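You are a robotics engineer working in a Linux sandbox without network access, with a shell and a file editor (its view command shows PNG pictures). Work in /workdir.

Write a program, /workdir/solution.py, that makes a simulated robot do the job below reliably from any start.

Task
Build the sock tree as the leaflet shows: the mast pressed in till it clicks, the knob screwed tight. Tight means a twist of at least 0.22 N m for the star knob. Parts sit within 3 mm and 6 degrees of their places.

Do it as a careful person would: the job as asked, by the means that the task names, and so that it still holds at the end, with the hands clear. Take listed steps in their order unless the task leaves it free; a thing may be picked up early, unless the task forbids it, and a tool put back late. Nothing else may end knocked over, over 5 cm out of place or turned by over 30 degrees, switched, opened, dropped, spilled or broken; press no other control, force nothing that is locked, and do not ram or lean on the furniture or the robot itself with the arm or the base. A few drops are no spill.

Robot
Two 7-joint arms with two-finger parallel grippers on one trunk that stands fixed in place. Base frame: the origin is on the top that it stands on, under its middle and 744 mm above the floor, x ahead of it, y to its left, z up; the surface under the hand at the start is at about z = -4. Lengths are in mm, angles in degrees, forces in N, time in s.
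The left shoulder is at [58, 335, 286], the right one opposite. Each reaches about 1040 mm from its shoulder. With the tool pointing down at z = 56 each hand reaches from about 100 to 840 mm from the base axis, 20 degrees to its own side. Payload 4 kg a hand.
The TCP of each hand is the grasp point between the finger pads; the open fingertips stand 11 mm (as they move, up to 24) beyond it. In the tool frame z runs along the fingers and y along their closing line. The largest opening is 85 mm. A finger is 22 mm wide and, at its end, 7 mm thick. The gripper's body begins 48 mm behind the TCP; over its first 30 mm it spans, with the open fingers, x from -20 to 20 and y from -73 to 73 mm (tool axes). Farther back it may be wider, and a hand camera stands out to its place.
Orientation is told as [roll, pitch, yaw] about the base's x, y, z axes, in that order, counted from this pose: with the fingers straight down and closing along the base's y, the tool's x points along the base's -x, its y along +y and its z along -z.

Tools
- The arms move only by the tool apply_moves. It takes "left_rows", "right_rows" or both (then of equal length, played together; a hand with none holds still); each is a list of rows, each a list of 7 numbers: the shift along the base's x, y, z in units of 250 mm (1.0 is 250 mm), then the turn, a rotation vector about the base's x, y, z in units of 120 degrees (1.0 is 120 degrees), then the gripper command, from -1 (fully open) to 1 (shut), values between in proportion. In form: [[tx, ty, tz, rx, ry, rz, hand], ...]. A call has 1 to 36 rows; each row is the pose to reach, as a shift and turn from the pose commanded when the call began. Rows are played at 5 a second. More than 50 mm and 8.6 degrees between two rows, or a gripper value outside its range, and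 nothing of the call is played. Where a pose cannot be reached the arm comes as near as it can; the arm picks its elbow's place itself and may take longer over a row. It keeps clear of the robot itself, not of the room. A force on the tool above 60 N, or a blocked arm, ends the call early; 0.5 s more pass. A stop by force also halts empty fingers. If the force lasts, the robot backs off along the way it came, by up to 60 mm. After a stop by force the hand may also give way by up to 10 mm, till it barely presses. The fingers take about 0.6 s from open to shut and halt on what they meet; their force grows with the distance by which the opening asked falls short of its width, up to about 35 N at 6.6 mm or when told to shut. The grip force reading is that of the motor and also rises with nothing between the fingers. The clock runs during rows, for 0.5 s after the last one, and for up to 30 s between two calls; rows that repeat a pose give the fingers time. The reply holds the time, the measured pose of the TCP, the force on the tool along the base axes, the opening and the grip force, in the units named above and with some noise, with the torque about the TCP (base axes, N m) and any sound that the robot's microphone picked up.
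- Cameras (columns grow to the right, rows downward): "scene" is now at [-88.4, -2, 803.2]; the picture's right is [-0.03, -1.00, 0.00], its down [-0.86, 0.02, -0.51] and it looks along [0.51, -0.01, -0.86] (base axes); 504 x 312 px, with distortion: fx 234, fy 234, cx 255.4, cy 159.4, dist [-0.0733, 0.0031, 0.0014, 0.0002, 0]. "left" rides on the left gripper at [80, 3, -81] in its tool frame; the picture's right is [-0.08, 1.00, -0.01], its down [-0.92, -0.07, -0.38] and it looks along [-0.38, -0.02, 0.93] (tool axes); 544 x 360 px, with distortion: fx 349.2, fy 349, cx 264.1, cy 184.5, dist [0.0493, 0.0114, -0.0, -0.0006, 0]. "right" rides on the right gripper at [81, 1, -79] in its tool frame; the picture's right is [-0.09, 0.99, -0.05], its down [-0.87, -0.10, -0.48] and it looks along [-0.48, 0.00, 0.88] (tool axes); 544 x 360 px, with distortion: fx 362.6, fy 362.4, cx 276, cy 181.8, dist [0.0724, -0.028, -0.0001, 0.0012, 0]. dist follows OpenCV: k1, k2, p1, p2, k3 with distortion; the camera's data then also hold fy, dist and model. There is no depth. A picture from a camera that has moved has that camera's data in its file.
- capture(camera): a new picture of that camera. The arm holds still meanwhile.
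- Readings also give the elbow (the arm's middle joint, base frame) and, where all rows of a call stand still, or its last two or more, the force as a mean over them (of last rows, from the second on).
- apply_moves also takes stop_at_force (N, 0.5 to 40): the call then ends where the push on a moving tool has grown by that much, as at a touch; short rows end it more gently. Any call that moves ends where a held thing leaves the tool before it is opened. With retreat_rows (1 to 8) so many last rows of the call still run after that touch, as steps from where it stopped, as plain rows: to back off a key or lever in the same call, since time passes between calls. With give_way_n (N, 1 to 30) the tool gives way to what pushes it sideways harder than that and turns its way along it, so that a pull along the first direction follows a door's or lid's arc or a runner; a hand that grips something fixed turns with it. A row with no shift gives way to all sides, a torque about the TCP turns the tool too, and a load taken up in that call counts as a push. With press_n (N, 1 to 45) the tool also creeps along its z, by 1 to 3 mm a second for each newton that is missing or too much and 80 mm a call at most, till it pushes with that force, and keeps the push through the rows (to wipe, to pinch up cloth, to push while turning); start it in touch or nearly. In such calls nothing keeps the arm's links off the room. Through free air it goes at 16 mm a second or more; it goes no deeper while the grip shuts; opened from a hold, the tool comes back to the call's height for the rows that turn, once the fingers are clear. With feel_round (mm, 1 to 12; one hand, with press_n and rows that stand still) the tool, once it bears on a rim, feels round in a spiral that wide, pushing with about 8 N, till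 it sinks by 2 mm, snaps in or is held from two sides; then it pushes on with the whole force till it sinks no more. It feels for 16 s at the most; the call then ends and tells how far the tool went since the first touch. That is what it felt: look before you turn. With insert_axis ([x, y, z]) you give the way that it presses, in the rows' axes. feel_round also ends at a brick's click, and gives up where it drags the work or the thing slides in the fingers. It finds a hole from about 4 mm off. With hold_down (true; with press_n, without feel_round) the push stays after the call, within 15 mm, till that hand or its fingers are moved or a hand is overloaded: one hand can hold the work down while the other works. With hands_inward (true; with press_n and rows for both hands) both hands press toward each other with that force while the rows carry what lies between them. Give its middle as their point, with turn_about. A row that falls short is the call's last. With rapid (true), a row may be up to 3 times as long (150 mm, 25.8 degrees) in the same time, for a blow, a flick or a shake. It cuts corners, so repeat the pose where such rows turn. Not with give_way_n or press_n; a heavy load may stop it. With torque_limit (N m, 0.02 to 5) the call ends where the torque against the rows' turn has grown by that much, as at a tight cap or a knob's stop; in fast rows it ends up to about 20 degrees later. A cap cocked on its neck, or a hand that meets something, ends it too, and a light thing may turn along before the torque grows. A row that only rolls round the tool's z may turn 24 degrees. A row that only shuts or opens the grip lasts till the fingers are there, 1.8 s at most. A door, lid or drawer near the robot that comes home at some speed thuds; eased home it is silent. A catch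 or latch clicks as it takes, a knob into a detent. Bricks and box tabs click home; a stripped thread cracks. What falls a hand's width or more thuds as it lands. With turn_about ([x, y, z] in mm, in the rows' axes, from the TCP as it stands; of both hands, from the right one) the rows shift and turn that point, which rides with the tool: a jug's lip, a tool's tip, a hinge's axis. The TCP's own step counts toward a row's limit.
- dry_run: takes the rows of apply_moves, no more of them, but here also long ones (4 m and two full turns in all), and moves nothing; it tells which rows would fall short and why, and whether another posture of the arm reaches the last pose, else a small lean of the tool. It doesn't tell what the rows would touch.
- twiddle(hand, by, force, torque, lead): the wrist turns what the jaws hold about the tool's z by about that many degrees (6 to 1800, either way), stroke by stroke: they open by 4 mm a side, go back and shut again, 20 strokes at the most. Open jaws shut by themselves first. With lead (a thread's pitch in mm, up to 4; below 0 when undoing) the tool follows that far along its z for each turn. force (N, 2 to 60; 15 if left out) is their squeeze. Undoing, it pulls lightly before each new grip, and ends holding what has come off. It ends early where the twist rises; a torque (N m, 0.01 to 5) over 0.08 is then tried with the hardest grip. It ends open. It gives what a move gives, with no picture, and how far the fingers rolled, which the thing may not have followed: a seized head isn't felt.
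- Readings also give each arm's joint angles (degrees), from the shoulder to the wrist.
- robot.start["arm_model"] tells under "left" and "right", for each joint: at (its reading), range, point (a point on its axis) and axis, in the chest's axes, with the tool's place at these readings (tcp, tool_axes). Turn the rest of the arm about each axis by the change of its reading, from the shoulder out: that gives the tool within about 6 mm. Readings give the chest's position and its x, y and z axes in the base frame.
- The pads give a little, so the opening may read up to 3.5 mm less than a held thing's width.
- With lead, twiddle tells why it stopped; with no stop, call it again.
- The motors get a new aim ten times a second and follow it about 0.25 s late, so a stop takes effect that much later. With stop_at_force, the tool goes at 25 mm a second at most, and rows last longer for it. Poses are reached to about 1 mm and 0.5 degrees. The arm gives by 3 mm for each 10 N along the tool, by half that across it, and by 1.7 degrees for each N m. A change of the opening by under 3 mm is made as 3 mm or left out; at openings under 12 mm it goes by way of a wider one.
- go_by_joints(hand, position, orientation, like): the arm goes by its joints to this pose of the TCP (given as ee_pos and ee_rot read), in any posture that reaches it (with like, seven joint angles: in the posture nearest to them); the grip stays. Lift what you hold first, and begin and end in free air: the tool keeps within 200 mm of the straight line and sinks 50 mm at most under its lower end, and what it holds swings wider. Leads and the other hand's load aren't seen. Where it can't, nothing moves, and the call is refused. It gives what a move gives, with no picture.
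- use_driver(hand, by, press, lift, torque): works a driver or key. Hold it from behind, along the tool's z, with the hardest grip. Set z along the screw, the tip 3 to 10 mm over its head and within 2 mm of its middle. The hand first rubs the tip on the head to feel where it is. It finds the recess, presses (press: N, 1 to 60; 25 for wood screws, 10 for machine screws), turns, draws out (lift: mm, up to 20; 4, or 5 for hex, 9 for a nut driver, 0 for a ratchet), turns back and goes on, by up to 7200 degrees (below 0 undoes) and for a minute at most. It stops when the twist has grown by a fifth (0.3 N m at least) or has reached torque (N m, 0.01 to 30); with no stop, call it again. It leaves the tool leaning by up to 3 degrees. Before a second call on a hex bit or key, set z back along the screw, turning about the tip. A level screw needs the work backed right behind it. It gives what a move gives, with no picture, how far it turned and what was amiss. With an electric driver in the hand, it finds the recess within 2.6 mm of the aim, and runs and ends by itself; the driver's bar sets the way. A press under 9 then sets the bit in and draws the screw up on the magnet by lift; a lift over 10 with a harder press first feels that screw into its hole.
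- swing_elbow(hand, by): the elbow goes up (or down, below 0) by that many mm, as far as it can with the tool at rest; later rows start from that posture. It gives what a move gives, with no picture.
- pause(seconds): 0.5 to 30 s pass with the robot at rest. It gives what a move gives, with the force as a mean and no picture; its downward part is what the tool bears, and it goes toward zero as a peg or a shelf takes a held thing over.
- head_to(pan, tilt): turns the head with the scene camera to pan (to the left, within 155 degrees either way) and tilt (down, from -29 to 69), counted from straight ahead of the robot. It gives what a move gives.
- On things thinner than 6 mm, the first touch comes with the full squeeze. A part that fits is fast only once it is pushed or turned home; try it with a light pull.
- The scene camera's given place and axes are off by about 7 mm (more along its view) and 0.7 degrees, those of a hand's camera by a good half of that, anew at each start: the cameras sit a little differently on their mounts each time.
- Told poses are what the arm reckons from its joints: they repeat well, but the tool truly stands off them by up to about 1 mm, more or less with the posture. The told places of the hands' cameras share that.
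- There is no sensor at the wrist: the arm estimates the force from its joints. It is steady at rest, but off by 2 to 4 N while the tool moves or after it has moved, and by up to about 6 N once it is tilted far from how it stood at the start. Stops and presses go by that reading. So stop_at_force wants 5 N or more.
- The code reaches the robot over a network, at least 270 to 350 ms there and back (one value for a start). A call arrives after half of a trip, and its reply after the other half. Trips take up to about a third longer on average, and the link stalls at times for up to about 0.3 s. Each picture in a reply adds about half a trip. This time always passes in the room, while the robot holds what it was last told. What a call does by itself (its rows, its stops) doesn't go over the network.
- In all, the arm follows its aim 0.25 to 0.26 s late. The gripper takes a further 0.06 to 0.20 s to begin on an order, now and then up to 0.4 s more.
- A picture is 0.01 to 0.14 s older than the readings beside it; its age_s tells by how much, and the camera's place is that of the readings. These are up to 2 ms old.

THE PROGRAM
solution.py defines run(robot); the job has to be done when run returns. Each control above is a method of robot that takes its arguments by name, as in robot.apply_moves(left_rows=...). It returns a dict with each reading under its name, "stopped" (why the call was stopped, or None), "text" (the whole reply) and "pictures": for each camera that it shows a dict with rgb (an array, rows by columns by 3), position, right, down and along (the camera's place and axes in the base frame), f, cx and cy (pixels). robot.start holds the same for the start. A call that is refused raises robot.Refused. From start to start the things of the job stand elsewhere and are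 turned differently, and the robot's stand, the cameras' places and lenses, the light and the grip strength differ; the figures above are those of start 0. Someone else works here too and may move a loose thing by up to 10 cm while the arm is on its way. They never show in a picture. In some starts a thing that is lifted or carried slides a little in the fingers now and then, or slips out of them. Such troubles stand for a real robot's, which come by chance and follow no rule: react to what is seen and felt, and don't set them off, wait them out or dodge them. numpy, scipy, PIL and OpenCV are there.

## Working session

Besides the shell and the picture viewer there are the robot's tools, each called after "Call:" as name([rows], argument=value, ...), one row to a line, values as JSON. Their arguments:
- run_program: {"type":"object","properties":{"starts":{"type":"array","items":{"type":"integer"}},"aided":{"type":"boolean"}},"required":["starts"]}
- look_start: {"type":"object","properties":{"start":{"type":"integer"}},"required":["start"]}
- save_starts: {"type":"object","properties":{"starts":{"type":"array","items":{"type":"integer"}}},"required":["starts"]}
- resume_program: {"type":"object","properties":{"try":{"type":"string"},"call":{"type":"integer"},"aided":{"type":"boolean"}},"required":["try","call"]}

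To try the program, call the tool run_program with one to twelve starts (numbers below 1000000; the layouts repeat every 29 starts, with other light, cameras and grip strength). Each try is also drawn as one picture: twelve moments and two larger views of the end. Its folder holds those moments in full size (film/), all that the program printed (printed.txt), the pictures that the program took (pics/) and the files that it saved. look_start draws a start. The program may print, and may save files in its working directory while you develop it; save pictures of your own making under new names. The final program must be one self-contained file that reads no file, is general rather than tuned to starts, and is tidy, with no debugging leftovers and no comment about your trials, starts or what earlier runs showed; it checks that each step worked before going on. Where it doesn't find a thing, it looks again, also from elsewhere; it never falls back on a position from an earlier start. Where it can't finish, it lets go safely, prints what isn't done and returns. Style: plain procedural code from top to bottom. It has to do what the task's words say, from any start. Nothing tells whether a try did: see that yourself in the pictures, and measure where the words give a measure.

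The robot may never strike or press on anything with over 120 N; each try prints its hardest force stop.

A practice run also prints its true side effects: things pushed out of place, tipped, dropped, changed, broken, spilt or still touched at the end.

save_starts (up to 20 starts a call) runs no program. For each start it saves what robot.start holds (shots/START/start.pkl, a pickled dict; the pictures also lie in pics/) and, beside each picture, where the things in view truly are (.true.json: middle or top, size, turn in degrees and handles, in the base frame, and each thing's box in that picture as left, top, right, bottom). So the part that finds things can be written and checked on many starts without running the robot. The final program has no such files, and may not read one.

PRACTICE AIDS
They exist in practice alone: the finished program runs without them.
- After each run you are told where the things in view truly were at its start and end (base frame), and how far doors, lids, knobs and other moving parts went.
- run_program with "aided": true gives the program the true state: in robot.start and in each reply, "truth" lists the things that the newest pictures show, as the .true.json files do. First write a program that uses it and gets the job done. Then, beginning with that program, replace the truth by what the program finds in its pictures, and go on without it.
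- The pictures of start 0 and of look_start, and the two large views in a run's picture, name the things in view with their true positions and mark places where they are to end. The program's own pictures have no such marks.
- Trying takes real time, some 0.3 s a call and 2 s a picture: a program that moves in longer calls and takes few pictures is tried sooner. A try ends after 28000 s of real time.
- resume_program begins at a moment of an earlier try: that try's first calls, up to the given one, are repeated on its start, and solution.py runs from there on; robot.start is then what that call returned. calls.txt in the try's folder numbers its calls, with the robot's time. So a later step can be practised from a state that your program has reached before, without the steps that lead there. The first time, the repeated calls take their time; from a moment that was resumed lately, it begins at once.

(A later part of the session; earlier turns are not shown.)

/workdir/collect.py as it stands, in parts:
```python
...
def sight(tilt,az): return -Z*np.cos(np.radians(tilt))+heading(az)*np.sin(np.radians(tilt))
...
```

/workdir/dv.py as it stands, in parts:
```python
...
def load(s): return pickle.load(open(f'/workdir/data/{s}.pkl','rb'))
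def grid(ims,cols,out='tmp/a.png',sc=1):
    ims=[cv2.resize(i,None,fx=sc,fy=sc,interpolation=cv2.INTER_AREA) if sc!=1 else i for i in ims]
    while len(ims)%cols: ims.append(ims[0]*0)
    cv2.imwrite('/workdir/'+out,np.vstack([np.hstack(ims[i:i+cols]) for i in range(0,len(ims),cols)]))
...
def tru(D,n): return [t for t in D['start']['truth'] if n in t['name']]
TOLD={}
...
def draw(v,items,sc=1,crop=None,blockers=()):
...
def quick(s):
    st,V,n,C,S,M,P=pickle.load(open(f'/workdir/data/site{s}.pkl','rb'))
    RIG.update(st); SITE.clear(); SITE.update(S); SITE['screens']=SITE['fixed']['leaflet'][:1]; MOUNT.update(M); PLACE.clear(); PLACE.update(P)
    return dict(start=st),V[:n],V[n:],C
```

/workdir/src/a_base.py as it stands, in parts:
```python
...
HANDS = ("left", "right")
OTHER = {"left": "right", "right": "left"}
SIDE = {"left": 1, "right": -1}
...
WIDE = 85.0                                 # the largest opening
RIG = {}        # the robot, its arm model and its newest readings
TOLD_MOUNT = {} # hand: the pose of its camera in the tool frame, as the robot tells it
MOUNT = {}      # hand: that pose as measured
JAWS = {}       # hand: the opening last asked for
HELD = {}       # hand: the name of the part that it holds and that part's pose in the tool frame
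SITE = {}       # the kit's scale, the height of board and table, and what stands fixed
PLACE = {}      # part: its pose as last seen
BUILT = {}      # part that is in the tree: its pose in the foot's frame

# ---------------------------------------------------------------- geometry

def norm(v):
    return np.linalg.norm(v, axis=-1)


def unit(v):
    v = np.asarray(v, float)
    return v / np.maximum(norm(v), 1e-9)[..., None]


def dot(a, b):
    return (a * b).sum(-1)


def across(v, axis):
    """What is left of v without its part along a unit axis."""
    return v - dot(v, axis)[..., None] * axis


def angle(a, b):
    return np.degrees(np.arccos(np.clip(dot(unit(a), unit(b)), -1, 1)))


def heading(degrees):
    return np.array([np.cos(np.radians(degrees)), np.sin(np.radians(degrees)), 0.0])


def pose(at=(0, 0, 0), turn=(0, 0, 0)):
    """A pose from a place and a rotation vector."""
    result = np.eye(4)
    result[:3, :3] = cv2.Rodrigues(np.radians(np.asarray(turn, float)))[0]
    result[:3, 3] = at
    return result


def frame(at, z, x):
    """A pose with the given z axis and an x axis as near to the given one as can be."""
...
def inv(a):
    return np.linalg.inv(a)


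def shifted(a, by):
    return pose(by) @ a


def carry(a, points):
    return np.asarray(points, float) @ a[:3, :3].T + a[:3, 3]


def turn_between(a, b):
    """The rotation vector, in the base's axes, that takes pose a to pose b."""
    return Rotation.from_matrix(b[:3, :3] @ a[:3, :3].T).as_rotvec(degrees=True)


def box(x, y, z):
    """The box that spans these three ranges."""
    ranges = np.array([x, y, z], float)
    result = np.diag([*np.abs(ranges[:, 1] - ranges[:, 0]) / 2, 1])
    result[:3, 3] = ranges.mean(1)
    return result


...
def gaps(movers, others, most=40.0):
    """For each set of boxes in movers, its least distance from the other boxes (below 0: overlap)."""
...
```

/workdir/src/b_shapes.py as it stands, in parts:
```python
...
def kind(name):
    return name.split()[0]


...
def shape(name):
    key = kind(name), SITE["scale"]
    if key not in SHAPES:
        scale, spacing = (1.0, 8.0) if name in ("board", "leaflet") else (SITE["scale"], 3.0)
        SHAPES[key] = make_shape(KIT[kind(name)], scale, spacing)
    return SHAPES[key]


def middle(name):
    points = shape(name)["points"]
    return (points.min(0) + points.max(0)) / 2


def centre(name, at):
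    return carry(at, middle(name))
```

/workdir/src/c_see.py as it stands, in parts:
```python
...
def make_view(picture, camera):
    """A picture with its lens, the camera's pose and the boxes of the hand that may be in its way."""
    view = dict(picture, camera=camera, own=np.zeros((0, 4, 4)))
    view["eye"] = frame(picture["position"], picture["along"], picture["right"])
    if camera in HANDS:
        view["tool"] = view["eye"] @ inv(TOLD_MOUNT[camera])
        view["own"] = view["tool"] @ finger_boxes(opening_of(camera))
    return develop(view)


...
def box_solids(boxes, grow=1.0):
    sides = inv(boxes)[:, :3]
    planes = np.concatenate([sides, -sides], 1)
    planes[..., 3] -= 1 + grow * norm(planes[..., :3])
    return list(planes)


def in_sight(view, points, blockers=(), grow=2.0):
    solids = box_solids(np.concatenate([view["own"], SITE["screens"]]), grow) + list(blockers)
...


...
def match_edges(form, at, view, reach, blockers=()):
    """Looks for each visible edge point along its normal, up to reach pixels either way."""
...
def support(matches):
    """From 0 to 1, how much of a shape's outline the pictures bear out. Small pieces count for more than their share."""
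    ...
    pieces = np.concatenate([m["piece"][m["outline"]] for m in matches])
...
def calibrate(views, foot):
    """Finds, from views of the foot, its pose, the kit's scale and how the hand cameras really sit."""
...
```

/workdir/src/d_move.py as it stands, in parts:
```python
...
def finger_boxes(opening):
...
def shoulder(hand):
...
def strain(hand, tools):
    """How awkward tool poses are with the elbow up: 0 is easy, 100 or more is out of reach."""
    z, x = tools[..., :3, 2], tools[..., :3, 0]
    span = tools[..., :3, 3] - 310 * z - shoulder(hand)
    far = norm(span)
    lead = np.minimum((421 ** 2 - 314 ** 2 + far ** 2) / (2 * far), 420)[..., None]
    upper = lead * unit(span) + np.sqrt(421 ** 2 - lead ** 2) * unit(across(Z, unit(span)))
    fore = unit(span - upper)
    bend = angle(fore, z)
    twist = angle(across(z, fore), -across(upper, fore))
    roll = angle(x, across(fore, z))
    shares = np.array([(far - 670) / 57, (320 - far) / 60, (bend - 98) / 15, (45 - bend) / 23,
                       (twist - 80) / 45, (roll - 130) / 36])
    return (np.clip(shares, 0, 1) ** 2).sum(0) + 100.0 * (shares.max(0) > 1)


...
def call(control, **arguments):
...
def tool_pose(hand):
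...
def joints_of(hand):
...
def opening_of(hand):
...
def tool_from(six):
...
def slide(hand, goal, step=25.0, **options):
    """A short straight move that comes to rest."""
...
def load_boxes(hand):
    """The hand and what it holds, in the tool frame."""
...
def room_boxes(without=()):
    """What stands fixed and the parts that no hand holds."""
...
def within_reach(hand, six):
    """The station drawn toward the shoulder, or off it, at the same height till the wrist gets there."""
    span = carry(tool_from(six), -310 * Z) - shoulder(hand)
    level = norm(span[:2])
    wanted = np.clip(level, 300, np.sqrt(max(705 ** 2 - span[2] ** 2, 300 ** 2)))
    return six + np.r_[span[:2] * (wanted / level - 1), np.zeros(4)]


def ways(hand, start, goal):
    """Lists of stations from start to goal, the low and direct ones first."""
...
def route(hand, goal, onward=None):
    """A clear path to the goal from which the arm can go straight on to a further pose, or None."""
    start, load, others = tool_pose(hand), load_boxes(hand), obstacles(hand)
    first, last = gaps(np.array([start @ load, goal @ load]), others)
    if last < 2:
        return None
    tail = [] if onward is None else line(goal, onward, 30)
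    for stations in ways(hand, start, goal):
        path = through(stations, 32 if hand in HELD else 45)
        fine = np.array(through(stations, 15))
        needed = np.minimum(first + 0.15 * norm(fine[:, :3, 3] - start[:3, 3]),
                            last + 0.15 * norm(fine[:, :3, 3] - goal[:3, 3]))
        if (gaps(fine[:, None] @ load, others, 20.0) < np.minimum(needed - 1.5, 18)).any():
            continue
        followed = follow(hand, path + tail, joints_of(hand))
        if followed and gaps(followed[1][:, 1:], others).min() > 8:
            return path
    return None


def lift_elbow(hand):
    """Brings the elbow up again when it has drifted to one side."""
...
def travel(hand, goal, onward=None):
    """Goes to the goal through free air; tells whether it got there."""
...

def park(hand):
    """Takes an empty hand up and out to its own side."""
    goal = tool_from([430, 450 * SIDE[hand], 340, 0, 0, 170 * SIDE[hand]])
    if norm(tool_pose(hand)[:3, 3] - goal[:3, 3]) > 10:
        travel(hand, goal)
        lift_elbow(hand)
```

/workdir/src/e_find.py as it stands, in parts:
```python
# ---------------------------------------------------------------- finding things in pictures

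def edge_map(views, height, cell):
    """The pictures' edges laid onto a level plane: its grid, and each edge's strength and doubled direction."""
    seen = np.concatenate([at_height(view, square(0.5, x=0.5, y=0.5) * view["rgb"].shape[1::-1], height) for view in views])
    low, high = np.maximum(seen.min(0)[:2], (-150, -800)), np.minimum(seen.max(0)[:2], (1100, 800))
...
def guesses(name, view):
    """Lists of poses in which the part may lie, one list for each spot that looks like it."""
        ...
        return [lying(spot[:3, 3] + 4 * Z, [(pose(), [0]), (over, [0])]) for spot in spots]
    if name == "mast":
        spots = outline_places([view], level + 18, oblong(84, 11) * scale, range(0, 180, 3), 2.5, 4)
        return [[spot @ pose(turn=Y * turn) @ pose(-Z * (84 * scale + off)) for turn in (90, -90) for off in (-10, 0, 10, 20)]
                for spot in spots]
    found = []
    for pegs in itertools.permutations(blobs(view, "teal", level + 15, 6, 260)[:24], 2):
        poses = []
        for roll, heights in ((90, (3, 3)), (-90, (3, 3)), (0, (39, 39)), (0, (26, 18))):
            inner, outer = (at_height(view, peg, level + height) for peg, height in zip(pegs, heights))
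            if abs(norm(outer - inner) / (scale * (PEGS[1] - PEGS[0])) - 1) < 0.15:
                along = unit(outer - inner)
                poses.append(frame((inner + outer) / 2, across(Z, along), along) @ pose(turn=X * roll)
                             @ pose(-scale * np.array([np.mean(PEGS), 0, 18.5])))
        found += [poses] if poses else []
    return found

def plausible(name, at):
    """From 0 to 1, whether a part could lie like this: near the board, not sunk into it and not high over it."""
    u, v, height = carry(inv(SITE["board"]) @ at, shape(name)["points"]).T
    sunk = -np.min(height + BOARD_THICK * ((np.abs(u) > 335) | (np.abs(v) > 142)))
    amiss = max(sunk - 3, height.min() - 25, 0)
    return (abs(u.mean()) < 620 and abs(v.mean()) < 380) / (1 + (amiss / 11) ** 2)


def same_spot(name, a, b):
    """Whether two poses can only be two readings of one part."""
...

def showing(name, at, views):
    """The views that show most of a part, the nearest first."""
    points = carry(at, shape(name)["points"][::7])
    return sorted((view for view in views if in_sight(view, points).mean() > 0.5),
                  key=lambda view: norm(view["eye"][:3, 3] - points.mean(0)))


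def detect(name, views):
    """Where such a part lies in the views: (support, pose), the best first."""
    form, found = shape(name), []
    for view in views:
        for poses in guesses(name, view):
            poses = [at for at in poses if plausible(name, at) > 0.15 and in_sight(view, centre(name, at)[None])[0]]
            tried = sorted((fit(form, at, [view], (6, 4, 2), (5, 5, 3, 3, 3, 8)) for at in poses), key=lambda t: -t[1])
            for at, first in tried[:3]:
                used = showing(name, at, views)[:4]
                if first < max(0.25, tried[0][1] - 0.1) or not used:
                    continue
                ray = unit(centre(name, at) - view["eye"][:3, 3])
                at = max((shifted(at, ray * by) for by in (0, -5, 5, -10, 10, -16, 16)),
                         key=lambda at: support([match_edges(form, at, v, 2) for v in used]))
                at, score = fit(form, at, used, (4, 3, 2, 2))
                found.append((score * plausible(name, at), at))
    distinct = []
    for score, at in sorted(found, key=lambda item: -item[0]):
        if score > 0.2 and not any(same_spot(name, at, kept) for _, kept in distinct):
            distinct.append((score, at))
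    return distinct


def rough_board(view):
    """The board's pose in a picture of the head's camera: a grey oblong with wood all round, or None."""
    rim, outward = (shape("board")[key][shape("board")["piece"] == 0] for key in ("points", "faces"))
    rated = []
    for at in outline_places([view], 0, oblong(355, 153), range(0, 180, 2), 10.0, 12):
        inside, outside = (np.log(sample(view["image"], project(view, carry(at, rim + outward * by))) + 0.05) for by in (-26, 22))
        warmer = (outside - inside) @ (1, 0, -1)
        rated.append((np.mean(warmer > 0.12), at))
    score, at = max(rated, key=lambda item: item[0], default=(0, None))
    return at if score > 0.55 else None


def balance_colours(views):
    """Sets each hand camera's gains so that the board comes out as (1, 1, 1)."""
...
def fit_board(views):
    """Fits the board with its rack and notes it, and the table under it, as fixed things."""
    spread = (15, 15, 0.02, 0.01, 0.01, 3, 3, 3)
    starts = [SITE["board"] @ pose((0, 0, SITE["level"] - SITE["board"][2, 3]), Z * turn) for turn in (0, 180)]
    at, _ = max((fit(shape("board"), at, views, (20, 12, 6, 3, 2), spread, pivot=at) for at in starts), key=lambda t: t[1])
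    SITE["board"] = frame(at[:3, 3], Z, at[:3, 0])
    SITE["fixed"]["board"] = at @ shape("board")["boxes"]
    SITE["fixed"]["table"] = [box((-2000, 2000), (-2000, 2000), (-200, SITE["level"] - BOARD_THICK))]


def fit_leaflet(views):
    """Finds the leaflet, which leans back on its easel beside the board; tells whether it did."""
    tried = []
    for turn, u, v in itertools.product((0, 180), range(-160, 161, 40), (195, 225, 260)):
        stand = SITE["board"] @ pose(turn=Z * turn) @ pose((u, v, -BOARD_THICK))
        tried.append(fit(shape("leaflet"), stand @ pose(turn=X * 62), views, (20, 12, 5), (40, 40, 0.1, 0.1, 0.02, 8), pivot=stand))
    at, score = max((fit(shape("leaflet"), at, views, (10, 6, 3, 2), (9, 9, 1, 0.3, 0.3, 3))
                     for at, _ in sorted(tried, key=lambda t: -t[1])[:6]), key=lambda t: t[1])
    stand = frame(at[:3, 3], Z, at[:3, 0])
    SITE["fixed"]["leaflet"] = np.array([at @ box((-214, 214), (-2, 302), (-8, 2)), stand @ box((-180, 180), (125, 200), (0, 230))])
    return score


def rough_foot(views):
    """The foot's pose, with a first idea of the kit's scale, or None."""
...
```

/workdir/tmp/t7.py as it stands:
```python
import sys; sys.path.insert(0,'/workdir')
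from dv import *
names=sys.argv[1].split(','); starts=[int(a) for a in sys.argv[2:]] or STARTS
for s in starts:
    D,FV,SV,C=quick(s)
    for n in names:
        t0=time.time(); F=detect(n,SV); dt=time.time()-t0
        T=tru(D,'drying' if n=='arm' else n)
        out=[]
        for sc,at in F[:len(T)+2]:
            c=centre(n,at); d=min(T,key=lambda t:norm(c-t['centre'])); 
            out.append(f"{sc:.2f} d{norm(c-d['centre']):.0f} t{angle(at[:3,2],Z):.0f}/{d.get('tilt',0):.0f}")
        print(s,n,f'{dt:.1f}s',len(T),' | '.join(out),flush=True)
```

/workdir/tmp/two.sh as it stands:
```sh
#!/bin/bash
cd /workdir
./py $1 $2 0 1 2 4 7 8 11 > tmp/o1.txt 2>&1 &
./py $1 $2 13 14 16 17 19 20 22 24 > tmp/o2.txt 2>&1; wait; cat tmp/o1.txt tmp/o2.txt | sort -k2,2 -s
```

```bash
cd /workdir && cat > tmp/t12.py <<'EOF'
import sys; sys.path.insert(0,'/workdir')
from dv import *
ims=[]
for a in sys.argv[1:]:
    s,n,k=a.split(':'); D,FV,SV,C=quick(int(s)); t=tru(D,'drying' if n=='arm' else n)[int(k)]
    V=[v for v in C if v['of']['centre']==t['centre']]
    F=[f for f in detect(n,V) if norm(centre(n,f[1])-t['centre'])<95]
    print(a,[(round(sc,2),round(norm(centre(n,at)-t['centre'])),round(angle(at[:3,2],Z))) for sc,at in F])
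    for v in V: ims.append(draw(v,[(shape(n),at) for sc,at in F[:1 if n!='arm' else 4]]))
grid(ims,2)
EOF
./py tmp/t12.py 4:arm:3 14:arm:0 13:arm:3 19:mast:0
```

```text
4:arm:3 [(np.float64(0.55), 85, 12)]
14:arm:0 [(np.float64(0.32), 7, 7)]
13:arm:3 [(np.float64(0.32), 4, 88)]
19:mast:0 [(np.float64(0.62), 66, 88)]
```

View /workdir/tmp/a.png

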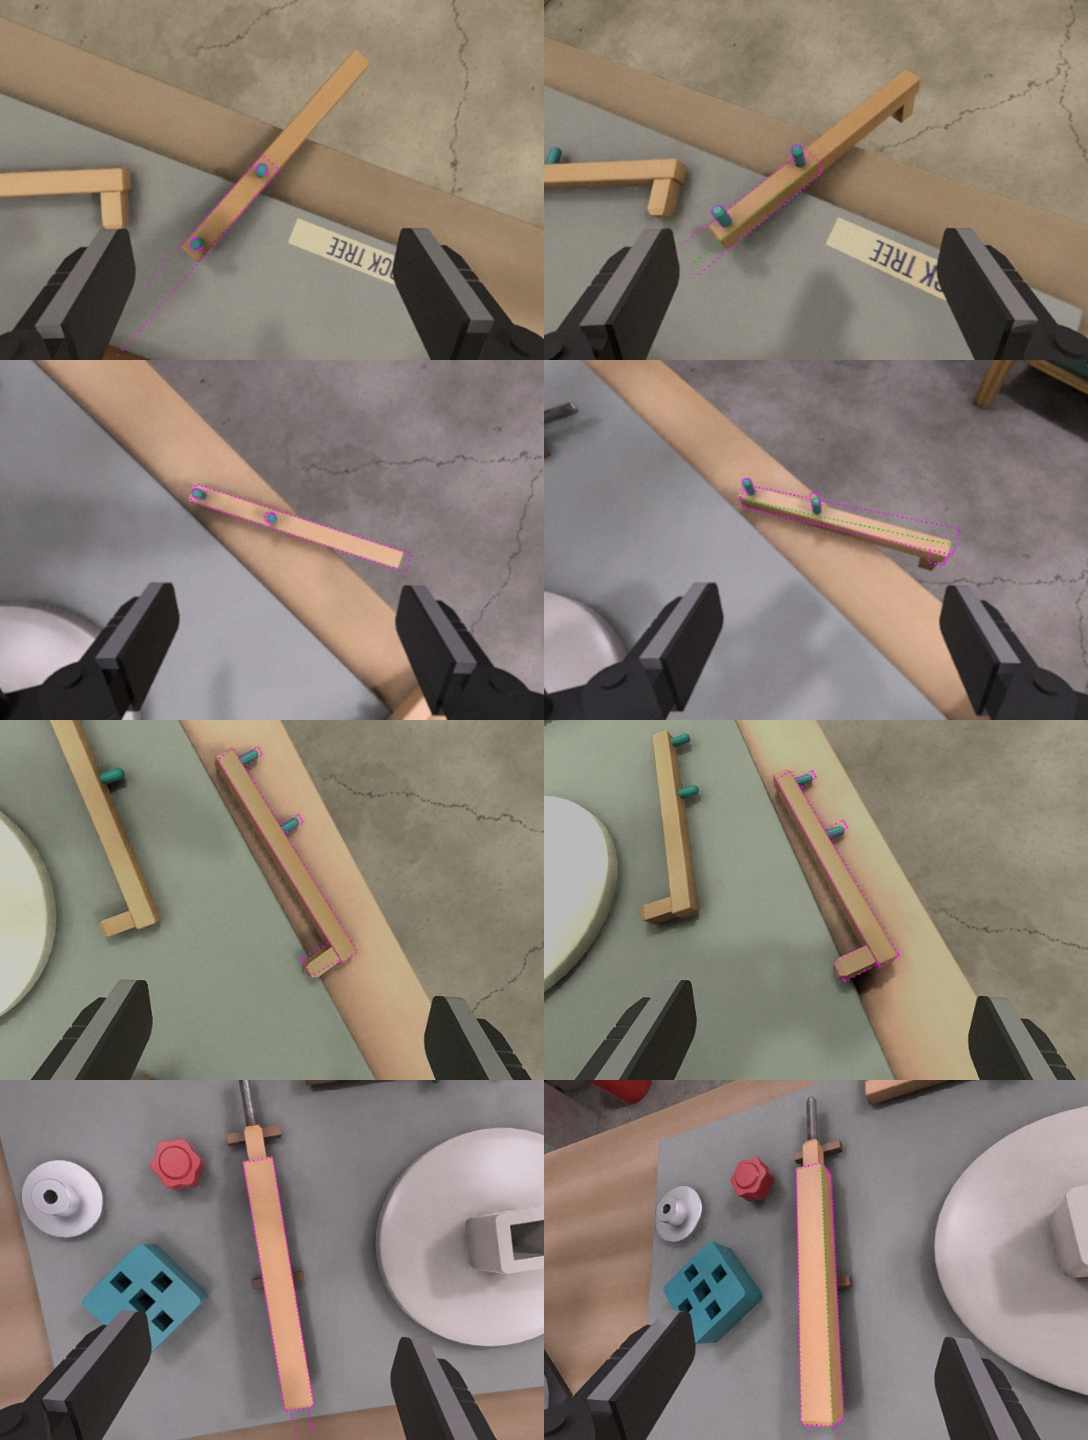

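```bash
cd /workdir && python3 - <<'EOF'
p='src/e_find.py'; s=open(p).read()
s=s.replace('''    sunk = -np.min(height + BOARD_THICK * ((np.abs(u) > 335) | (np.abs(v) > 142)))
''','''    ground = np.select([np.abs(v) > 175, (np.abs(u) > 335) | (np.abs(v) > 142)], [-45, -BOARD_THICK])
    sunk = np.max(ground - height)
''')
s=s.replace("((90, (3, 3)), (-90, (3, 3)), (0, (39, 39)), (0, (26, 18)))","((90, (3, 3)), (-90, (3, 3)), (0, (39, 39)), (0, (26, 18)), (0, (14, 18)))")
a=s.index('def detect'); b=s.index('def rough_board')
s=s[:a]+'''def rated_fit(name, at, views):
    """Fits a loose part. Its rating drops where the pose is unlikely or a piece of it is out of sight."""
    form = shape(name)
    at, score = fit(form, at, views, (4, 3, 2, 2))
    seen = np.any([in_sight(view, carry(at, form["points"])) for view in views], 0)
    least = min(seen[form["piece"] == piece].mean() for piece in set(form["piece"]))
    return score * plausible(name, at) * (0.7 + 0.3 * least), at


def best_of(items):
    return max(items, key=lambda item: item[0], default=(0, None))


def polish(name, at, views):
    """Fits a part anew from tilts all round its pose, as it may lie propped on an edge."""
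    best = rated_fit(name, at, views)
    for _ in range(2):
        at = best[1]
        pivot = frame(centre(name, at), Z, at[:3, 2] + X / 99 if name == "mast" else at[:3, 0] + X / 99)
        pitch = 6 if kind(name) in ("arm", "mast") else 13
        tilts = [pivot @ pose(turn=(a, b, 0)) @ inv(pivot) for a in (-13, 0, 13) for b in (-pitch, 0, pitch)]
        best = best_of([best] + [rated_fit(name, tilt @ at, views) for tilt in tilts])
    return best


def detect(name, views):
    """Where such a part lies in the views: (rating, pose), the best first."""
    form, found = shape(name), []
    for view in views:
        for poses in guesses(name, view):
            poses = [at for at in poses if plausible(name, at) > 0.15 and in_sight(view, centre(name, at)[None])[0]]
            tried = sorted((fit(form, at, [view], (6, 4, 2), (5, 5, 3, 3, 3, 8)) for at in poses), key=lambda t: -t[1])
            for at, first in tried[:3]:
                used = showing(name, at, views)[:4]
                if first > max(0.25, tried[0][1] - 0.1) and used:
                    ray = unit(centre(name, at) - view["eye"][:3, 3])
                    at = max((shifted(at, ray * by) for by in (0, -5, 5, -10, 10, -16, 16)),
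                             key=lambda at: support([match_edges(form, at, v, 2) for v in used]))
                    found.append(rated_fit(name, at, used))
    distinct = []
    for score, at in sorted(found, key=lambda item: -item[0]):
        if score > 0.2 and showing(name, at, views) and not any(same_spot(name, at, kept) for _, kept in distinct):
            distinct.append(polish(name, at, showing(name, at, views)[:4]))
    return sorted(distinct, key=lambda item: -item[0])


'''+s[b:]
open(p,'w').write(s)
EOF
tmp/two.sh tmp/t11.py disc,mast,arm | awk '{ if ($2=="arm") print; else printf "%s ;; ", $0 }';  tmp/two.sh tmp/t7.py arm
```

```text
0 arm 19s 0.61 [ 0  1 -1] t13/12 | 0.66 [ 0  0 -1] t0/0 | 0.55 [0 1 0] t95/90 | 0.65 [-1  0  0] t1/0
1 arm 14s 0.70 [0 1 0] t1/0 | 0.61 [ 0  1 -1] t90/90 | 0.48 [1 1 0] t75/76 | 0.58 [-1  1  0] t92/90
2 arm 10s 0.46 [0 0 0] t91/90 | 0.53 [-1 -1  1] t90/90 | 0.67 [ 0 -1  0] t1/1 | 0.67 [-1 -1  0] t2/0
4 arm 10s 0.42 [ 0  1 -1] t90/94 | 0.65 [-1  2 -1] t12/12 | 0.56 [-1  1  1] t90/90 | 0.63 [-1  1  0] t12/12
7 arm 17s 0.48 [0 0 0] t88/90 | 0.55 [-1  0  0] t90/90 | 0.54 [ 0  0 -1] t88/90 | 0.51 [ 0  0 -1] t90/91
8 arm 9s 0.54 [0 0 0] t13/12 | 0.66 [ 0 -1 -1] t2/0 | 0.50 [0 0 0] t87/90 | 0.58 [0 0 0] t92/90
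11 arm 16s 0.54 [0 0 0] t90/90 | 0.66 [0 0 0] t1/0 | 0.52 [0 0 1] t90/90 | 0.44 [0 1 1] t90/90
13 arm 11s 0.48 [1 0 0] t89/90 | 0.30 [ 1 -1  1] t91/90 | 0.66 [ 0 -1  0] t9/9 | 0.45 [ 0 -1 -1] t106/108
14 arm 9s 0.60 [ 0  0 -1] t1/0 | 0.57 [ 0 -1  0] t90/90 | 0.62 [-1 -1  0] t12/12 | 0.56 [ 0 -1  0] t92/90
16 arm 17s 0.52 [0 1 0] t92/90 | 0.46 [-1  1  0] t92/90 | 0.60 [ 0  0 -1] t5/4 | 0.51 [-1  0  0] t97/98
17 arm 16s 0.64 [-1  0 -1] t2/1 | 0.46 [-1  0 -1] t90/90 | 0.63 [-1  1  1] t2/0 | 0.43 [ 0  1 -1] t86/90
19 arm 9s 0.44 [ 0  0 -1] t88/90 | 0.65 [1 0 0] t1/0 | 0.60 [0 0 1] t89/90 | 0.52 [0 0 1] t91/90
20 arm 23s 0.42 [-1  0  0] t94/90 | 0.62 [ 0 -1 -1] t1/0 | 0.56 [ 0  0 -1] t12/12 | 0.59 [-1  0 -1] t1/0
22 arm 17s 0.51 [ 0  0 -1] t92/90 | 0.59 [-1  1  0] t1/2 | 0.47 [0 1 0] t107/107 | 0.62 [ 0  1 -1] t1/2
24 arm 27s 0.59 [ 0  0 -1] t90/90 | 0.67 [ 1  0 -2] t0/0 | 0.60 [1 1 0] t90/90 | 0.67 [ 1  1 -3] t10/11
0 disc 2s 0.65 [0 0 0] t1/0 ;; 1 disc 1s 0.68 [0 0 0] t0/0 ;; 2 disc 2s 0.72 [0 0 0] t1/0 ;; 4 disc 1s 0.67 [0 0 0] t0/0 ;; 7 disc 2s 0.71 [ 0  1 -1] t1/0 ;; 8 disc 2s 0.71 [0 0 0] t0/0 ;; 11 disc 1s 0.65 [-1  0 -1] t0/0 ;; 13 disc 2s 0.60 [ 0 -1  1] t0/0 ;; 14 disc 1s 0.70 [0 0 0] t0/0 ;; 16 disc 1s 0.71 [0 0 0] t0/0 ;; 17 disc 2s 0.66 [ 1  0 -1] t18/18 ;; 19 disc 2s 0.69 [-1  1  0] t0/0 ;; 20 disc 2s 0.68 [0 1 0] t0/0 ;; 22 disc 2s 0.64 [ 0  1 -1] t0/0 ;; 24 disc 1s 0.69 [0 0 0] t0/0 ;; 0 mast 5s 0.63 [0 0 0] t90/90 ;; 1 mast 4s 0.61 [0 0 0] t90/90 ;; 2 mast 5s 0.62 [-1 -2  0] t93/93 ;; 4 mast 5s 0.67 [-1  0 -1] t90/90 ;; 7 mast 4s 0.64 [ 0 -1 -1] t90/90 ;; 8 mast 5s 0.60 [0 0 0] t90/90 ;; 11 mast 4s 0.58 [-1  0  0] t90/90 ;; 13 mast 5s 0.60 [ 1  0 -1] t90/90 ;; 14 mast 5s 0.66 [ 0 -1  0] t92/92 ;; 16 mast 4s 0.67 [ 0  0 -1] t90/90 ;; 17 mast 4s 0.66 [0 0 0] t90/90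 ;; 19 mast 3s 0.62 [ 0  1 -1] t92/92 ;; 20 mast 4s 0.64 [-1  0  0] t92/92 ;; 22 mast 5s 0.60 [0 0 1] t90/90 ;; 24 mast 0s none/0 ;; 0 arm 15.6s 4 0.54 d1 t1/0 | 0.54 d1 t0/0 | 0.46 d1 t89/90 | 0.40 d1 t13/12
1 arm 14.8s 4 0.61 d0 t1/0 | 0.57 d1 t87/90 | 0.47 d1 t85/90 | 0.35 d14 t4/76
2 arm 10.1s 4 0.56 d1 t1/1 | 0.51 d3 t0/0 | 0.46 d3 t90/90 | 0.41 d2 t97/90
4 arm 8.3s 4 0.54 d1 t12/12 | 0.53 d1 t89/90 | 0.48 d3 t12/12 | 0.43 d4 t90/94
7 arm 15.5s 4 0.52 d0 t88/90 | 0.49 d1 t94/91 | 0.45 d0 t88/90 | 0.37 d2 t83/90
8 arm 13.9s 4 0.52 d0 t90/90 | 0.51 d1 t1/0 | 0.45 d2 t83/90 | 0.44 d1 t12/12
11 arm 10.6s 4 0.56 d1 t1/0 | 0.43 d2 t96/90 | 0.42 d1 t88/90 | 0.38 d1 t91/90
13 arm 21.4s 4 0.53 d1 t88/90 | 0.49 d1 t89/90 | 0.48 d1 t9/9 | 0.34 d1 t108/108
14 arm 15.2s 4 0.53 d1 t91/90 | 0.51 d1 t2/0 | 0.50 d1 t12/12 | 0.44 d2 t99/90
16 arm 15.5s 4 0.47 d1 t5/4 | 0.46 d2 t95/90 | 0.45 d2 t96/98 | 0.43 d2 t91/90
17 arm 16.5s 4 0.61 d1 t1/1 | 0.54 d1 t0/0 | 0.43 d2 t94/90 | 0.38 d4 t87/90
19 arm 11.3s 4 0.58 d1 t97/90 | 0.55 d1 t1/0 | 0.49 d1 t90/90 | 0.33 d2 t74/90
20 arm 15.2s 4 0.46 d2 t0/0 | 0.46 d2 t1/0 | 0.40 d1 t91/90 | 0.32 d1 t13/12
22 arm 12.7s 4 0.56 d1 t2/2 | 0.51 d1 t1/2 | 0.48 d1 t90/90 | 0.42 d1 t109/107
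24 arm 17.7s 4 0.60 d1 t0/0 | 0.57 d1 t11/11 | 0.53 d1 t89/90 | 0.52 d3 t91/90
```

```bash
cd /workdir && grep -n "def polish\|def rated_fit" src/e_find.py && cat > tmp/t13.py <<'EOF'
import sys; sys.path.insert(0,'/workdir')
from dv import *
import json
st=pickle.load(open('shots/0/start.pkl','rb')); print(st['arm_model']['left']['range']); print([k for k in st])
for s in range(29):
    T=json.load(open(f'shots/{s}/pics/000_scene.true.json'))['things']
    g=lambda n:[t for t in T if n in t['name']][0]
    key=[k for k in g('foot') if k in('centre','middle')][0]
    try: print(s,g('foot')[key],g('board')['yaw'] if 'yaw' in g('board') else g('board'),g('mast')[key],end=' | ')
    except Exception as e: print(s,'?',end=' | ')
EOF
./py tmp/t13.py
```

```text
111:def rated_fit(name, at, views):
124:def polish(name, at, views):
[[-175.0, 175.0], [-126.0, 126.0], [-175.0, 175.0], [2.0, 145.0], [-175.0, 175.0], [-117.0, 117.0], [-175.0, 175.0]]
['stopped', 'text', 't', 'left_ee_pos', 'left_ee_rot', 'left_wrist_force', 'left_moment', 'left_opening', 'left_grip_force', 'left_joint angles', 'left_elbow', 'right_ee_pos', 'right_ee_rot', 'right_wrist_force', 'right_moment', 'right_opening', 'right_grip_force', 'right_joint angles', 'right_elbow', 'chest position', 'chest axes', 'head pan, tilt', 'pictures', 'arm_model']
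0 [445.0, -7.0, 27.0] 147.0 [324.0, 105.0, 23.0] | 1 [411.0, -34.0, 24.0] 84.0 [455.0, 129.0, 19.0] | 2 [376.0, -27.0, 22.0] 147.0 [254.0, 85.0, 17.0] | 3 [418.0, -84.0, 22.0] 78.0 [477.0, 82.0, 17.0] | 4 [441.0, -41.0, 31.0] 129.0 [359.0, 107.0, 25.0] | 5 [448.0, -8.0, 24.0] 93.0 [460.0, 171.0, 19.0] | 6 [449.0, -51.0, 25.0] 141.0 [321.0, 73.0, 20.0] | 7 [500.0, -120.0, 23.0] 7.0 [659.0, -110.0, 18.0] | 8 [501.0, -6.0, 24.0] 97.0 [496.0, 154.0, 19.0] | 9 [566.0, -74.0, 29.0] 96.0 [588.0, 90.0, 23.0] | 10 [535.0, -19.0, 26.0] 87.0 [576.0, 129.0, 21.0] | 11 [535.0, 24.0, 29.0] 100.0 [526.0, 194.0, 25.0] | 12 [560.0, -79.0, 23.0] 94.0 [564.0, 92.0, 17.0] | 13 [553.0, -59.0, 29.0] 89.0 [584.0, 103.0, 24.0] | 14 [426.0, -26.0, 31.0] 135.0 [314.0, 122.0, 24.0] | 15 [464.0, 21.0, 27.0] 96.0 [484.0, 189.0, 21.0] | 16 [448.0, -62.0, 32.0] 125.0 [379.0, 83.0, 27.0] | 17 [559.0, 86.0, 25.0] 84.0 [603.0, 242.0, 20.0] | 18 [505.0, -60.0, 25.0] 94.0 [532.0, 104.0, 19.0] | 19 [472.0, -11.0, 28.0] 130.0 [389.0, 130.0, 22.0] | 20 [426.0, 59.0, 31.0] 147.0 [308.0, 182.0, 25.0] | 21 [561.0, 56.0, 23.0] 82.0 [611.0, 220.0, 19.0] | 22 [494.0, -39.0, 24.0] 15.0 [656.0, -9.0, 19.0] | 23 [569.0, -10.0, 23.0] 102.0 [561.0, 158.0, 17.0] | 24 [375.0, 12.0, 23.0] 143.0 [259.0, 132.0, 17.0] | 25 [448.0, -46.0, 27.0] 136.0 [349.0, 101.0, 20.0] | 26 [552.0, 0.0, 26.0] 79.0 [603.0, 154.0, 20.0] | 27 [505.0, -25.0, 25.0] 124.0 [440.0, 124.0, 20.0] | 28 [440.0, -31.0, 20.0] 127.0 [366.0, 114.0, 16.0] | 
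```

```bash
cd /workdir && python3 - <<'EOF'
p='src/a_base.py'; s=open(p).read()
s=s.replace("TOLD_MOUNT = {} # hand: the pose of its camera in the tool frame, as the robot tells it\nMOUNT = {}      # hand: that pose as measured","LENS = {}       # hand: its camera's data\nTOLD = {}       # hand: the pose of its camera in the tool frame, as the robot tells it\nMOUNT = {}      # hand: that pose as measured")
s=s.replace('''

# ---------------------------------------------------------------- geometry
''','''

class Trouble(Exception):
    """A step did not work."""


def need(condition, complaint):
    if not condition:
        raise Trouble(complaint)


# ---------------------------------------------------------------- geometry
''')
open(p,'w').write(s)
p='src/c_see.py'; s=open(p).read(); s=s.replace("TOLD_MOUNT","TOLD"); open(p,'w').write(s)
s=open('dv.py').read(); s=s.replace("TOLD={}\n",""); open('dv.py','w').write(s)

p='src/d_move.py'; s=open(p).read()
s=s.replace('''                       (twist - 80) / 45, (roll - 130) / 36])''','''                       (twist - 80) / 45, (roll - 130) / 36, (170 - dot(upper, unit(span * (1, 1, 0)))) / 120])''')
s=s.replace('''    wanted = np.clip(level, 300, np.sqrt(max(705 ** 2 - span[2] ** 2, 300 ** 2)))''','''    nearest = np.interp(span[2], (150, 300, 400), (300, 390, 410))
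    wanted = np.clip(level, nearest, np.sqrt(max(705 ** 2 - span[2] ** 2, nearest ** 2)))''')
s=s.replace('''        if followed and gaps(followed[1][:, 1:], others).min() > 8:
            return path''','''        if followed and gaps(followed[1][:, 1:], others).min() > min(8, gaps(followed[1][:1, 1:], others)[0] - 3):
            return path''')
a=s.index('def park')
s=s[:a]+'''def park(hand):
    """Takes an empty hand up and out to its own side."""
    for x, y in ((430, 450), (480, 380), (330, 560)):
        goal = tool_from([x, y * SIDE[hand], 330, 0, 0, 170 * SIDE[hand]])
        if norm(tool_pose(hand)[:3, 3] - goal[:3, 3]) < 10:
            return
        if travel(hand, goal):
            lift_elbow(hand)
            return


'''
s=s.replace("((430, 450), (480, 380), (330, 560))","((470, 480), (500, 380), (360, 620))")
open(p,'w').write(s)

p='src/e_find.py'; s=open(p).read()
s=s.replace('''    SITE["fixed"]["table"] = [box((-2000, 2000), (-2000, 2000), (-200, SITE["level"] - BOARD_THICK))]
''','')
s=s.replace('''    """Fits the board with its rack and notes it, and the table under it, as fixed things."""''','''    """Fits the board with its rack and notes it as a fixed thing."""''')
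s=s.replace('''    stand = frame(at[:3, 3], Z, at[:3, 0])
    SITE["fixed"]["leaflet"] = np.array([at @ box((-214, 214), (-2, 302), (-8, 2)), stand @ box((-180, 180), (125, 200), (0, 230))])
    return score
''','''    stand = frame(at[:3, 3], Z, at[:3, 0])
    SITE["screens"] = np.array([at @ box((-214, 214), (-2, 302), (-8, 2))])
    SITE["fixed"]["leaflet"] = np.array([*SITE["screens"], stand @ box((-180, 180), (125, 200), (0, 230))])
    return score
''')
open(p,'w').write(s)
EOF
cat > src/f_look.py <<'EOF'
# ---------------------------------------------------------------- looking

PARTS = ("mast", "hub", *ARMS, "disc", "knob")
SIGHTS = [-Z] + [unit(heading(side) * slope - Z) for slope in (0.27, 0.53, 0.84) for side in range(0, 360, 45)]


def aimed(hand, target, distance, sight, yaw):
    """The tool pose at which the hand's camera has the target a little above its picture's middle."""
    return frame(target - distance * sight, sight, heading(yaw)) @ pose(turn=X * -4) @ inv(MOUNT[hand])


def look(hands, points, distance, sights=SIGHTS):
    """Takes a picture of these points with whichever hand sees them best; None where neither can."""
    target, room = (points.min(0) + points.max(0)) / 2, room_boxes()
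    tree = box_solids(tree_boxes()) if points[:, 2].max() < SITE["level"] + 70 else ()
    options = []
    for hand in hands:
        here, load = tool_pose(hand), load_boxes(hand)
        tools = np.array([aimed(hand, target, distance, sight, yaw) for sight in sights for yaw in range(0, 360, 30)])
        costs = strain(hand, tools) + angle((tools @ MOUNT[hand])[:, :3, 2], -Z) / 40
        costs += [norm(turn_between(here, tool)) / 200 + norm(tool[:3, 3] - here[:3, 3]) / 1000 for tool in tools]
        for k in np.nonzero((costs < 100) & (gaps(tools[:, None] @ load, room) > 12))[0]:
            view = dict(LENS[hand], eye=tools[k] @ MOUNT[hand], own=tools[k] @ finger_boxes(opening_of(hand)))
            hidden = 1 - in_sight(view, points, tree).mean()
            options += [(costs[k] + 12 * hidden, hand, tools[k])] if hidden < 0.7 else []
    for _, hand, tool in sorted(options, key=lambda option: option[0])[:10]:
        if OTHER[hand] not in HELD:
            park(OTHER[hand])
        if travel(hand, tool):
            return snap(hand)
    return None


def look_twice(hands, points, distance, length=None):
    """Two pictures by one hand from well apart, measured across the length of a long part."""
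    first = look(hands, points, distance)
    if first is None:
        return []
    sight = unit(points.mean(0) - first["eye"][:3, 3])
    length = np.zeros(3) if length is None else length
    others = [other for other in SIGHTS if angle(across(other, length), across(sight, length)) > 23]
    second = look([first["camera"]], points, distance, others) or look(hands, points, distance, others)
    return [first, second] if second else [first]


def tree_boxes():
    return np.concatenate([np.zeros((0, 4, 4)), *(PLACE[name] @ shape(name)["boxes"] for name in BUILT)])


def loose(sort):
    """The parts of one kind that are neither in the tree nor in a hand."""
    held = [name for name, _ in HELD.values()]
    return [name for name in PARTS if kind(name) == sort and name not in (*BUILT, *held)]


def update_places(sort, views):
    """Notes where the views show loose parts of one kind, and forgets those that are gone from their places."""
    found = [at for rating, at in detect(sort, views) if rating > LEAST_RATING[sort]]
    taken = [at for name, at in PLACE.items() if name in BUILT and kind(name) == sort]
    found = [at for at in found if not any(same_spot(sort, at, other) for other in taken)][:len(loose(sort))]
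    for name in loose(sort):
        if name in PLACE:
            same = [k for k, at in enumerate(found) if same_spot(sort, at, PLACE[name])]
            if same:
                at = found.pop(same[0])
                PLACE[name] = at if len(showing(sort, at, views)) > 1 else PLACE[name]
            elif showing(sort, PLACE[name], views, 0.9) or (found and sort != "arm"):
                del PLACE[name]
    PLACE.update(zip([name for name in loose(sort) if name not in PLACE], found))


def patch(spot, half):
    return np.array([spot + (x, y, 0) for x in (-half, 0, half) for y in (-half, 0, half)])


def search(sort, near=None):
    """Looks over the table, first round a given spot, till no loose part of this kind is missing."""
    spots = list(carry(SITE["board"], list(itertools.product(range(-480, 481, 160), (-190, -65, 65, 190), [0]))))
    near = carry(SITE["board"], X * (240 if sort == "arm" else -240)) if near is None else near
    spots = [np.r_[near[:2], SITE["level"]]] + sorted(spots, key=lambda spot: norm(spot - near))
    for spot in spots:
        if all(name in PLACE for name in loose(sort)):
            return
        view = look(HANDS, patch(spot, 70), 360)
        if view:
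            update_places(sort, [view])


def find_board():
    """Finds the board with the head's camera, turning the head where it must."""
    for pan, tilt in ((0, 57), (0, 45), (25, 52), (-25, 52), (0, 68)):
        call("head_to", pan=pan, tilt=tilt)
        board = rough_board(snap("scene"))
        if board is not None:
            return board
    raise Trouble("the board is not to be seen")


def views_round_foot(hand):
    """Close views of the foot with the hand turned four different ways."""
    target, views = carry(PLACE["foot"], 22 * Z), []
    away = np.degrees(np.arctan2(*(target - shoulder(hand))[1::-1]))
    park(OTHER[hand])
    for yaw, slope, side in ((70, 0.3, 70), (180, 0.84, 0), (290, 0.3, -70), (240, 0.45, 70)):
        for distance, share in ((240, 1), (270, 0.5), (330, 0)):
            sight = unit(heading(away + side) * slope * share - Z)
            if travel(hand, aimed(hand, target, distance, sight, away + yaw + 90)):
                views.append(snap(hand))
                break
    return views


def survey():
    """Finds the board, the leaflet, the foot and the loose parts, and measures how the cameras sit."""
    fixed = SITE["fixed"]
    fixed["robot"] = [box((-52, 52), (-52, 52), (0, 25)), box((-60, 47), (-30, 30), (0, 135)), box((-120, 5), (-45, 45), (0, 900)),
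                      *(box((5, 115), (275 * side, 385 * side), (0, 200)) for side in (1, -1))]
    fixed["table"] = [box((-2000, 2000), (-2000, 2000), (-200, 282))]
    for hand in HANDS:
        park(hand)
    SITE["board"] = find_board()
    fixed["beyond"] = [SITE["board"] @ box((660 * end, 2000 * end), (-1000, 1000), (0, 400)) for end in (1, -1)]
    wide = []
    for hand in HANDS:
        end = SIDE[hand] * (1 if SITE["board"][1, 0] > 0 else -1)
        for u, v in ((100, -90), (100, 90), (330, 90), (330, -90)):
            points = patch(carry(SITE["board"], (u * end, v, 0)), 60)
            wide += filter(None, [look([hand], points, 440) or look(HANDS, points, 440)])
    need({view["camera"] for view in wide} == set(HANDS), "the hands' cameras cannot be brought over the board")
    balance_colours(wide)
    foot, score = rough_foot(wide)
    need(score > 0.2, "the foot is not to be seen")
    PLACE["foot"], SITE["level"] = foot, foot[2, 3]
    fit_board(wide)
    fit_leaflet(wide)
    fixed["table"] = [box((-2000, 2000), (-2000, 2000), (-200, SITE["level"] + 55))]
    close = [view for hand in reversed(HANDS) for view in views_round_foot(hand)]
    foot, score = calibrate(close + wide, foot)
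    need(score > 0.3, "the foot cannot be made out well")
    PLACE["foot"], SITE["level"] = foot, foot[2, 3]
    fixed["table"] = [box((-2000, 2000), (-2000, 2000), (-200, SITE["level"] - BOARD_THICK))]
    balance_colours(close + wide)
    fit_board(wide)
    fit_leaflet(wide)
    for sort in LEAST_RATING:
        update_places(sort, wide)
    for sort in LEAST_RATING:
        search(sort)


EOF
python3 - <<'EOF'
p='/workdir/src/e_find.py'; s=open(p).read()
s=s.replace("def showing(name, at, views):","def showing(name, at, views, share=0.5):").replace("if in_sight(view, points).mean() > 0.5),","if in_sight(view, points).mean() > share),")
s=s.replace("finding things in pictures\n","finding things in pictures\n\nLEAST_RATING = {\"mast\": 0.4, \"hub\": 0.4, \"arm\": 0.28, \"disc\": 0.38, \"knob\": 0.3}\n\n")
open(p,'w').write(s)
EOF
cat > dev_tail.py <<'EOF'

# ================= dev harness
import pickle as _pk, time as _tm, zlib as _zl, base64 as _b64, traceback as _tb
np.set_printoptions(suppress=True,precision=1,linewidth=200)
_LOG=open('log.txt','w'); _N={'call':0,'view':0,'depth':0}
def log(*a):
    print(f"[{_N['call']} t{RIG.get('t',0):.0f}]"+' '*_N['depth'],*a,file=_LOG,flush=True)
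def _f(a):
    if isinstance(a,np.ndarray) and a.shape==(4,4): return f"<{a[:3,3].round(1)} z{(a[:3,2]*100).round().astype(int)} x{(a[:3,0]*100).round().astype(int)}>"
    if isinstance(a,np.ndarray): return str(a) if a.size<8 else f'arr{a.shape}'
    if isinstance(a,dict): return f"view{a.get('n')}" if 'rgb' in a else '{..}'
    if isinstance(a,(list,tuple)): return '['+', '.join(map(_f,a))+']' if len(a)<7 else f'list{len(a)}'
    if isinstance(a,(float,np.floating)): return f'{a:.2f}'
    return str(a)
class _Robot:
    def __init__(s,r): s.r=r; s.start=r.start; s.Refused=r.Refused
    def __getattr__(s,n):
        def f(**k):
            _N['call']+=1
            try: r=getattr(s.r,n)(**k)
            except s.r.Refused as e: log('REFUSED',n,e); raise
            o={a:b for a,b in k.items() if 'rows' not in a}
            if n!='capture' and (o or r.get('stopped') or 'sound' in r.get('text','').lower()):
                hs=[h for h in HANDS if h+'_rows' in k or k.get('hand')==h]
                extra={a:b for a,b in r.items() if a not in s.start and a!='truth'}
                log('>',n,o,'STOP:',r.get('stopped'),extra or '',*[(r[h+'_ee_pos'],'F',r[h+'_wrist_force'],'M',r[h+'_moment'],'w',r[h+'_opening']) for h in hs])
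                if n=='twiddle' or 'feel_round' in k: log('  ',[l for l in r['text'].split('\n') if not l.startswith(('left_','right_','chest','head','t:'))])
            if 'truth' in r: _N['truth']=r['truth']
            return r
        return f
_snap=snap
def snap(camera):
    v=_snap(camera); _N['view']+=1; v['n']=_N['view']
    d={k:x for k,x in v.items() if k!='image'}; d['rgb']=cv2.imencode('.png',v['rgb'])[1]
    _pk.dump(dict(view=d,state=_state(),truth=_N.get('truth')),open(f"v{v['n']:03d}.pkl",'wb')); return v
def _state():
    return dict(LENS={h:dict(l,rgb=np.zeros(l['rgb'].shape[:2]+(0,))) for h,l in LENS.items()},TOLD=TOLD,MOUNT=MOUNT,JAWS=JAWS,HELD=HELD,SITE=SITE,PLACE=PLACE,BUILT=BUILT,
                RIG={k:v for k,v in RIG.items() if k not in('robot','pictures','truth','text')},_N={k:v for k,v in _N.items() if k in('call','view')})
def checkpoint(tag):
    _pk.dump(_state(),open(f"state_{_N['call']}.pkl",'wb')); log('CHECKPOINT',tag,_N['call'])
def _wrap(name,mark=False):
    if name not in globals(): return
    fn=globals()[name]
    def g(*a,**k):
        if mark: checkpoint(name)
        pos=_LOG.tell(); head=name+'('+', '.join([_f(x) for x in a]+[f'{n}={_f(x)}' for n,x in k.items()])+')'
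        if name not in _QUIET: log(head); _N['depth']+=1
        t0=_tm.process_time()
        try: r=fn(*a,**k)
        except Trouble as e:
            if not getattr(e,'seen',0): e.seen=1; log('TROUBLE',e); checkpoint('trouble')
            raise
        finally:
            if name not in _QUIET: _N['depth']-=1
        dt=_tm.process_time()-t0
        if name=='travel':
            if not r: log('TRAVEL FAILED',head,joints_of(a[0]),RIG['stopped']); checkpoint('travel')
        elif name in _QUIET: log(head,'->',_f(r),f'{dt:.0f}s' if dt>3 else '')
        elif r is not None: log('->',_f(r))
        return r
    globals()[name]=g
_QUIET='travel detect rough_foot fit_leaflet calibrate look see_held see_tree unmoved'.split()
for _n in _QUIET+'search update_places locate grasp align lower let_go'.split(): _wrap(_n)
for _n in 'survey fetch hand_over put_down insert press_mast screw_knob check_tree'.split(): _wrap(_n,True)
_run=globals().get('run')
def run(robot):
    robot=_Robot(robot); t0=_tm.time()
    if _RESUME:
        st=_pk.loads(_zl.decompress(_b64.b64decode(_RESUME)))
        for k,v in st.items(): globals()[k].update(v)
        RIG['robot']=robot
        globals()['wake']=lambda r:None; globals()['survey']=lambda:None
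    try: globals().get('experiment',_run)(robot)
    except Exception: log(_tb.format_exc()); checkpoint('crash'); print(_tb.format_exc()[-700:])
    checkpoint('end'); print(f"calls {_N['call']} views {_N['view']} cpu {_tm.process_time():.0f} t {RIG['t']}")
EOF
cat > build.py <<'EOF'
#!/usr/bin/env python3
"""build.py [final] [exp=file] [resume=runs/xxx/state_N.pkl]"""
import sys,glob,zlib,base64
a=dict(x.split('=') if '=' in x else (x,1) for x in sys.argv[1:])
s=''.join(open(f).read() for f in sorted(glob.glob('/workdir/src/*.py'))).rstrip()+'\n'
if 'final' not in a:
    r=base64.b64encode(zlib.compress(open(a['resume'],'rb').read())).decode() if 'resume' in a else ''
    s+=f'\n_RESUME={r!r}\n'+open('/workdir/dev_tail.py').read()
    if 'exp' in a: s+=open(a['exp']).read()
compile(s,'solution.py','exec'); open('/workdir/solution.py','w').write(s); print(len(s.splitlines()),'lines')
EOF
chmod +x build.py
cat > src/h_build.py <<'EOF'
def wake(robot):
    RIG.update(robot.start, robot=robot)
    SITE.update(gain={}, scale=1.0, level=3.0, fixed={}, screens=np.zeros((0, 4, 4)))
    for hand in HANDS:
        LENS[hand], JAWS[hand] = robot.start["pictures"][hand], WIDE
        eye = frame(*(LENS[hand][key] for key in ("position", "along", "right")))
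        TOLD[hand] = MOUNT[hand] = inv(tool_pose(hand)) @ eye
EOF
cat > tmp/e1.py <<'EOF'
def experiment(robot):
    wake(robot); survey()
    T=robot.start['truth']
    out=[]
    for n,at in PLACE.items():
        c=centre(n,at); t=min((t for t in T if kind(n) in t['name']),key=lambda t:norm(c-t['centre'])); out.append(f"{n} {norm(c-t['centre']):.0f}")
    print(', '.join(out),'scale',round(SITE['scale']*150,1),[t['size'][0] for t in T if 'foot' in t['name']])
    checkpoint('surveyed')
    h='left'; park('right'); g=tool_from([*PLACE['foot'][:2,3],150,0,0,150]); travel(h,g)
    for d in ((0,0,0),(.3,0,0),(.6,0,0),(.6,.5,0),(0,.5,0),(0,0,-5),(0,0,-25),(0,0,-25)):
        goal=shifted(g,d); slide(h,goal); e1=tool_pose(h)[:3,3]-goal[:3,3]; a1=turn_between(goal,tool_pose(h)); call('pause',seconds=.5)
        log('small',d,e1.round(2).tolist(),a1.round(2).tolist(),(tool_pose(h)[:3,3]-goal[:3,3]).round(2).tolist())
EOF
./build.py exp=tmp/e1.py
```

```text
1200 lines
```

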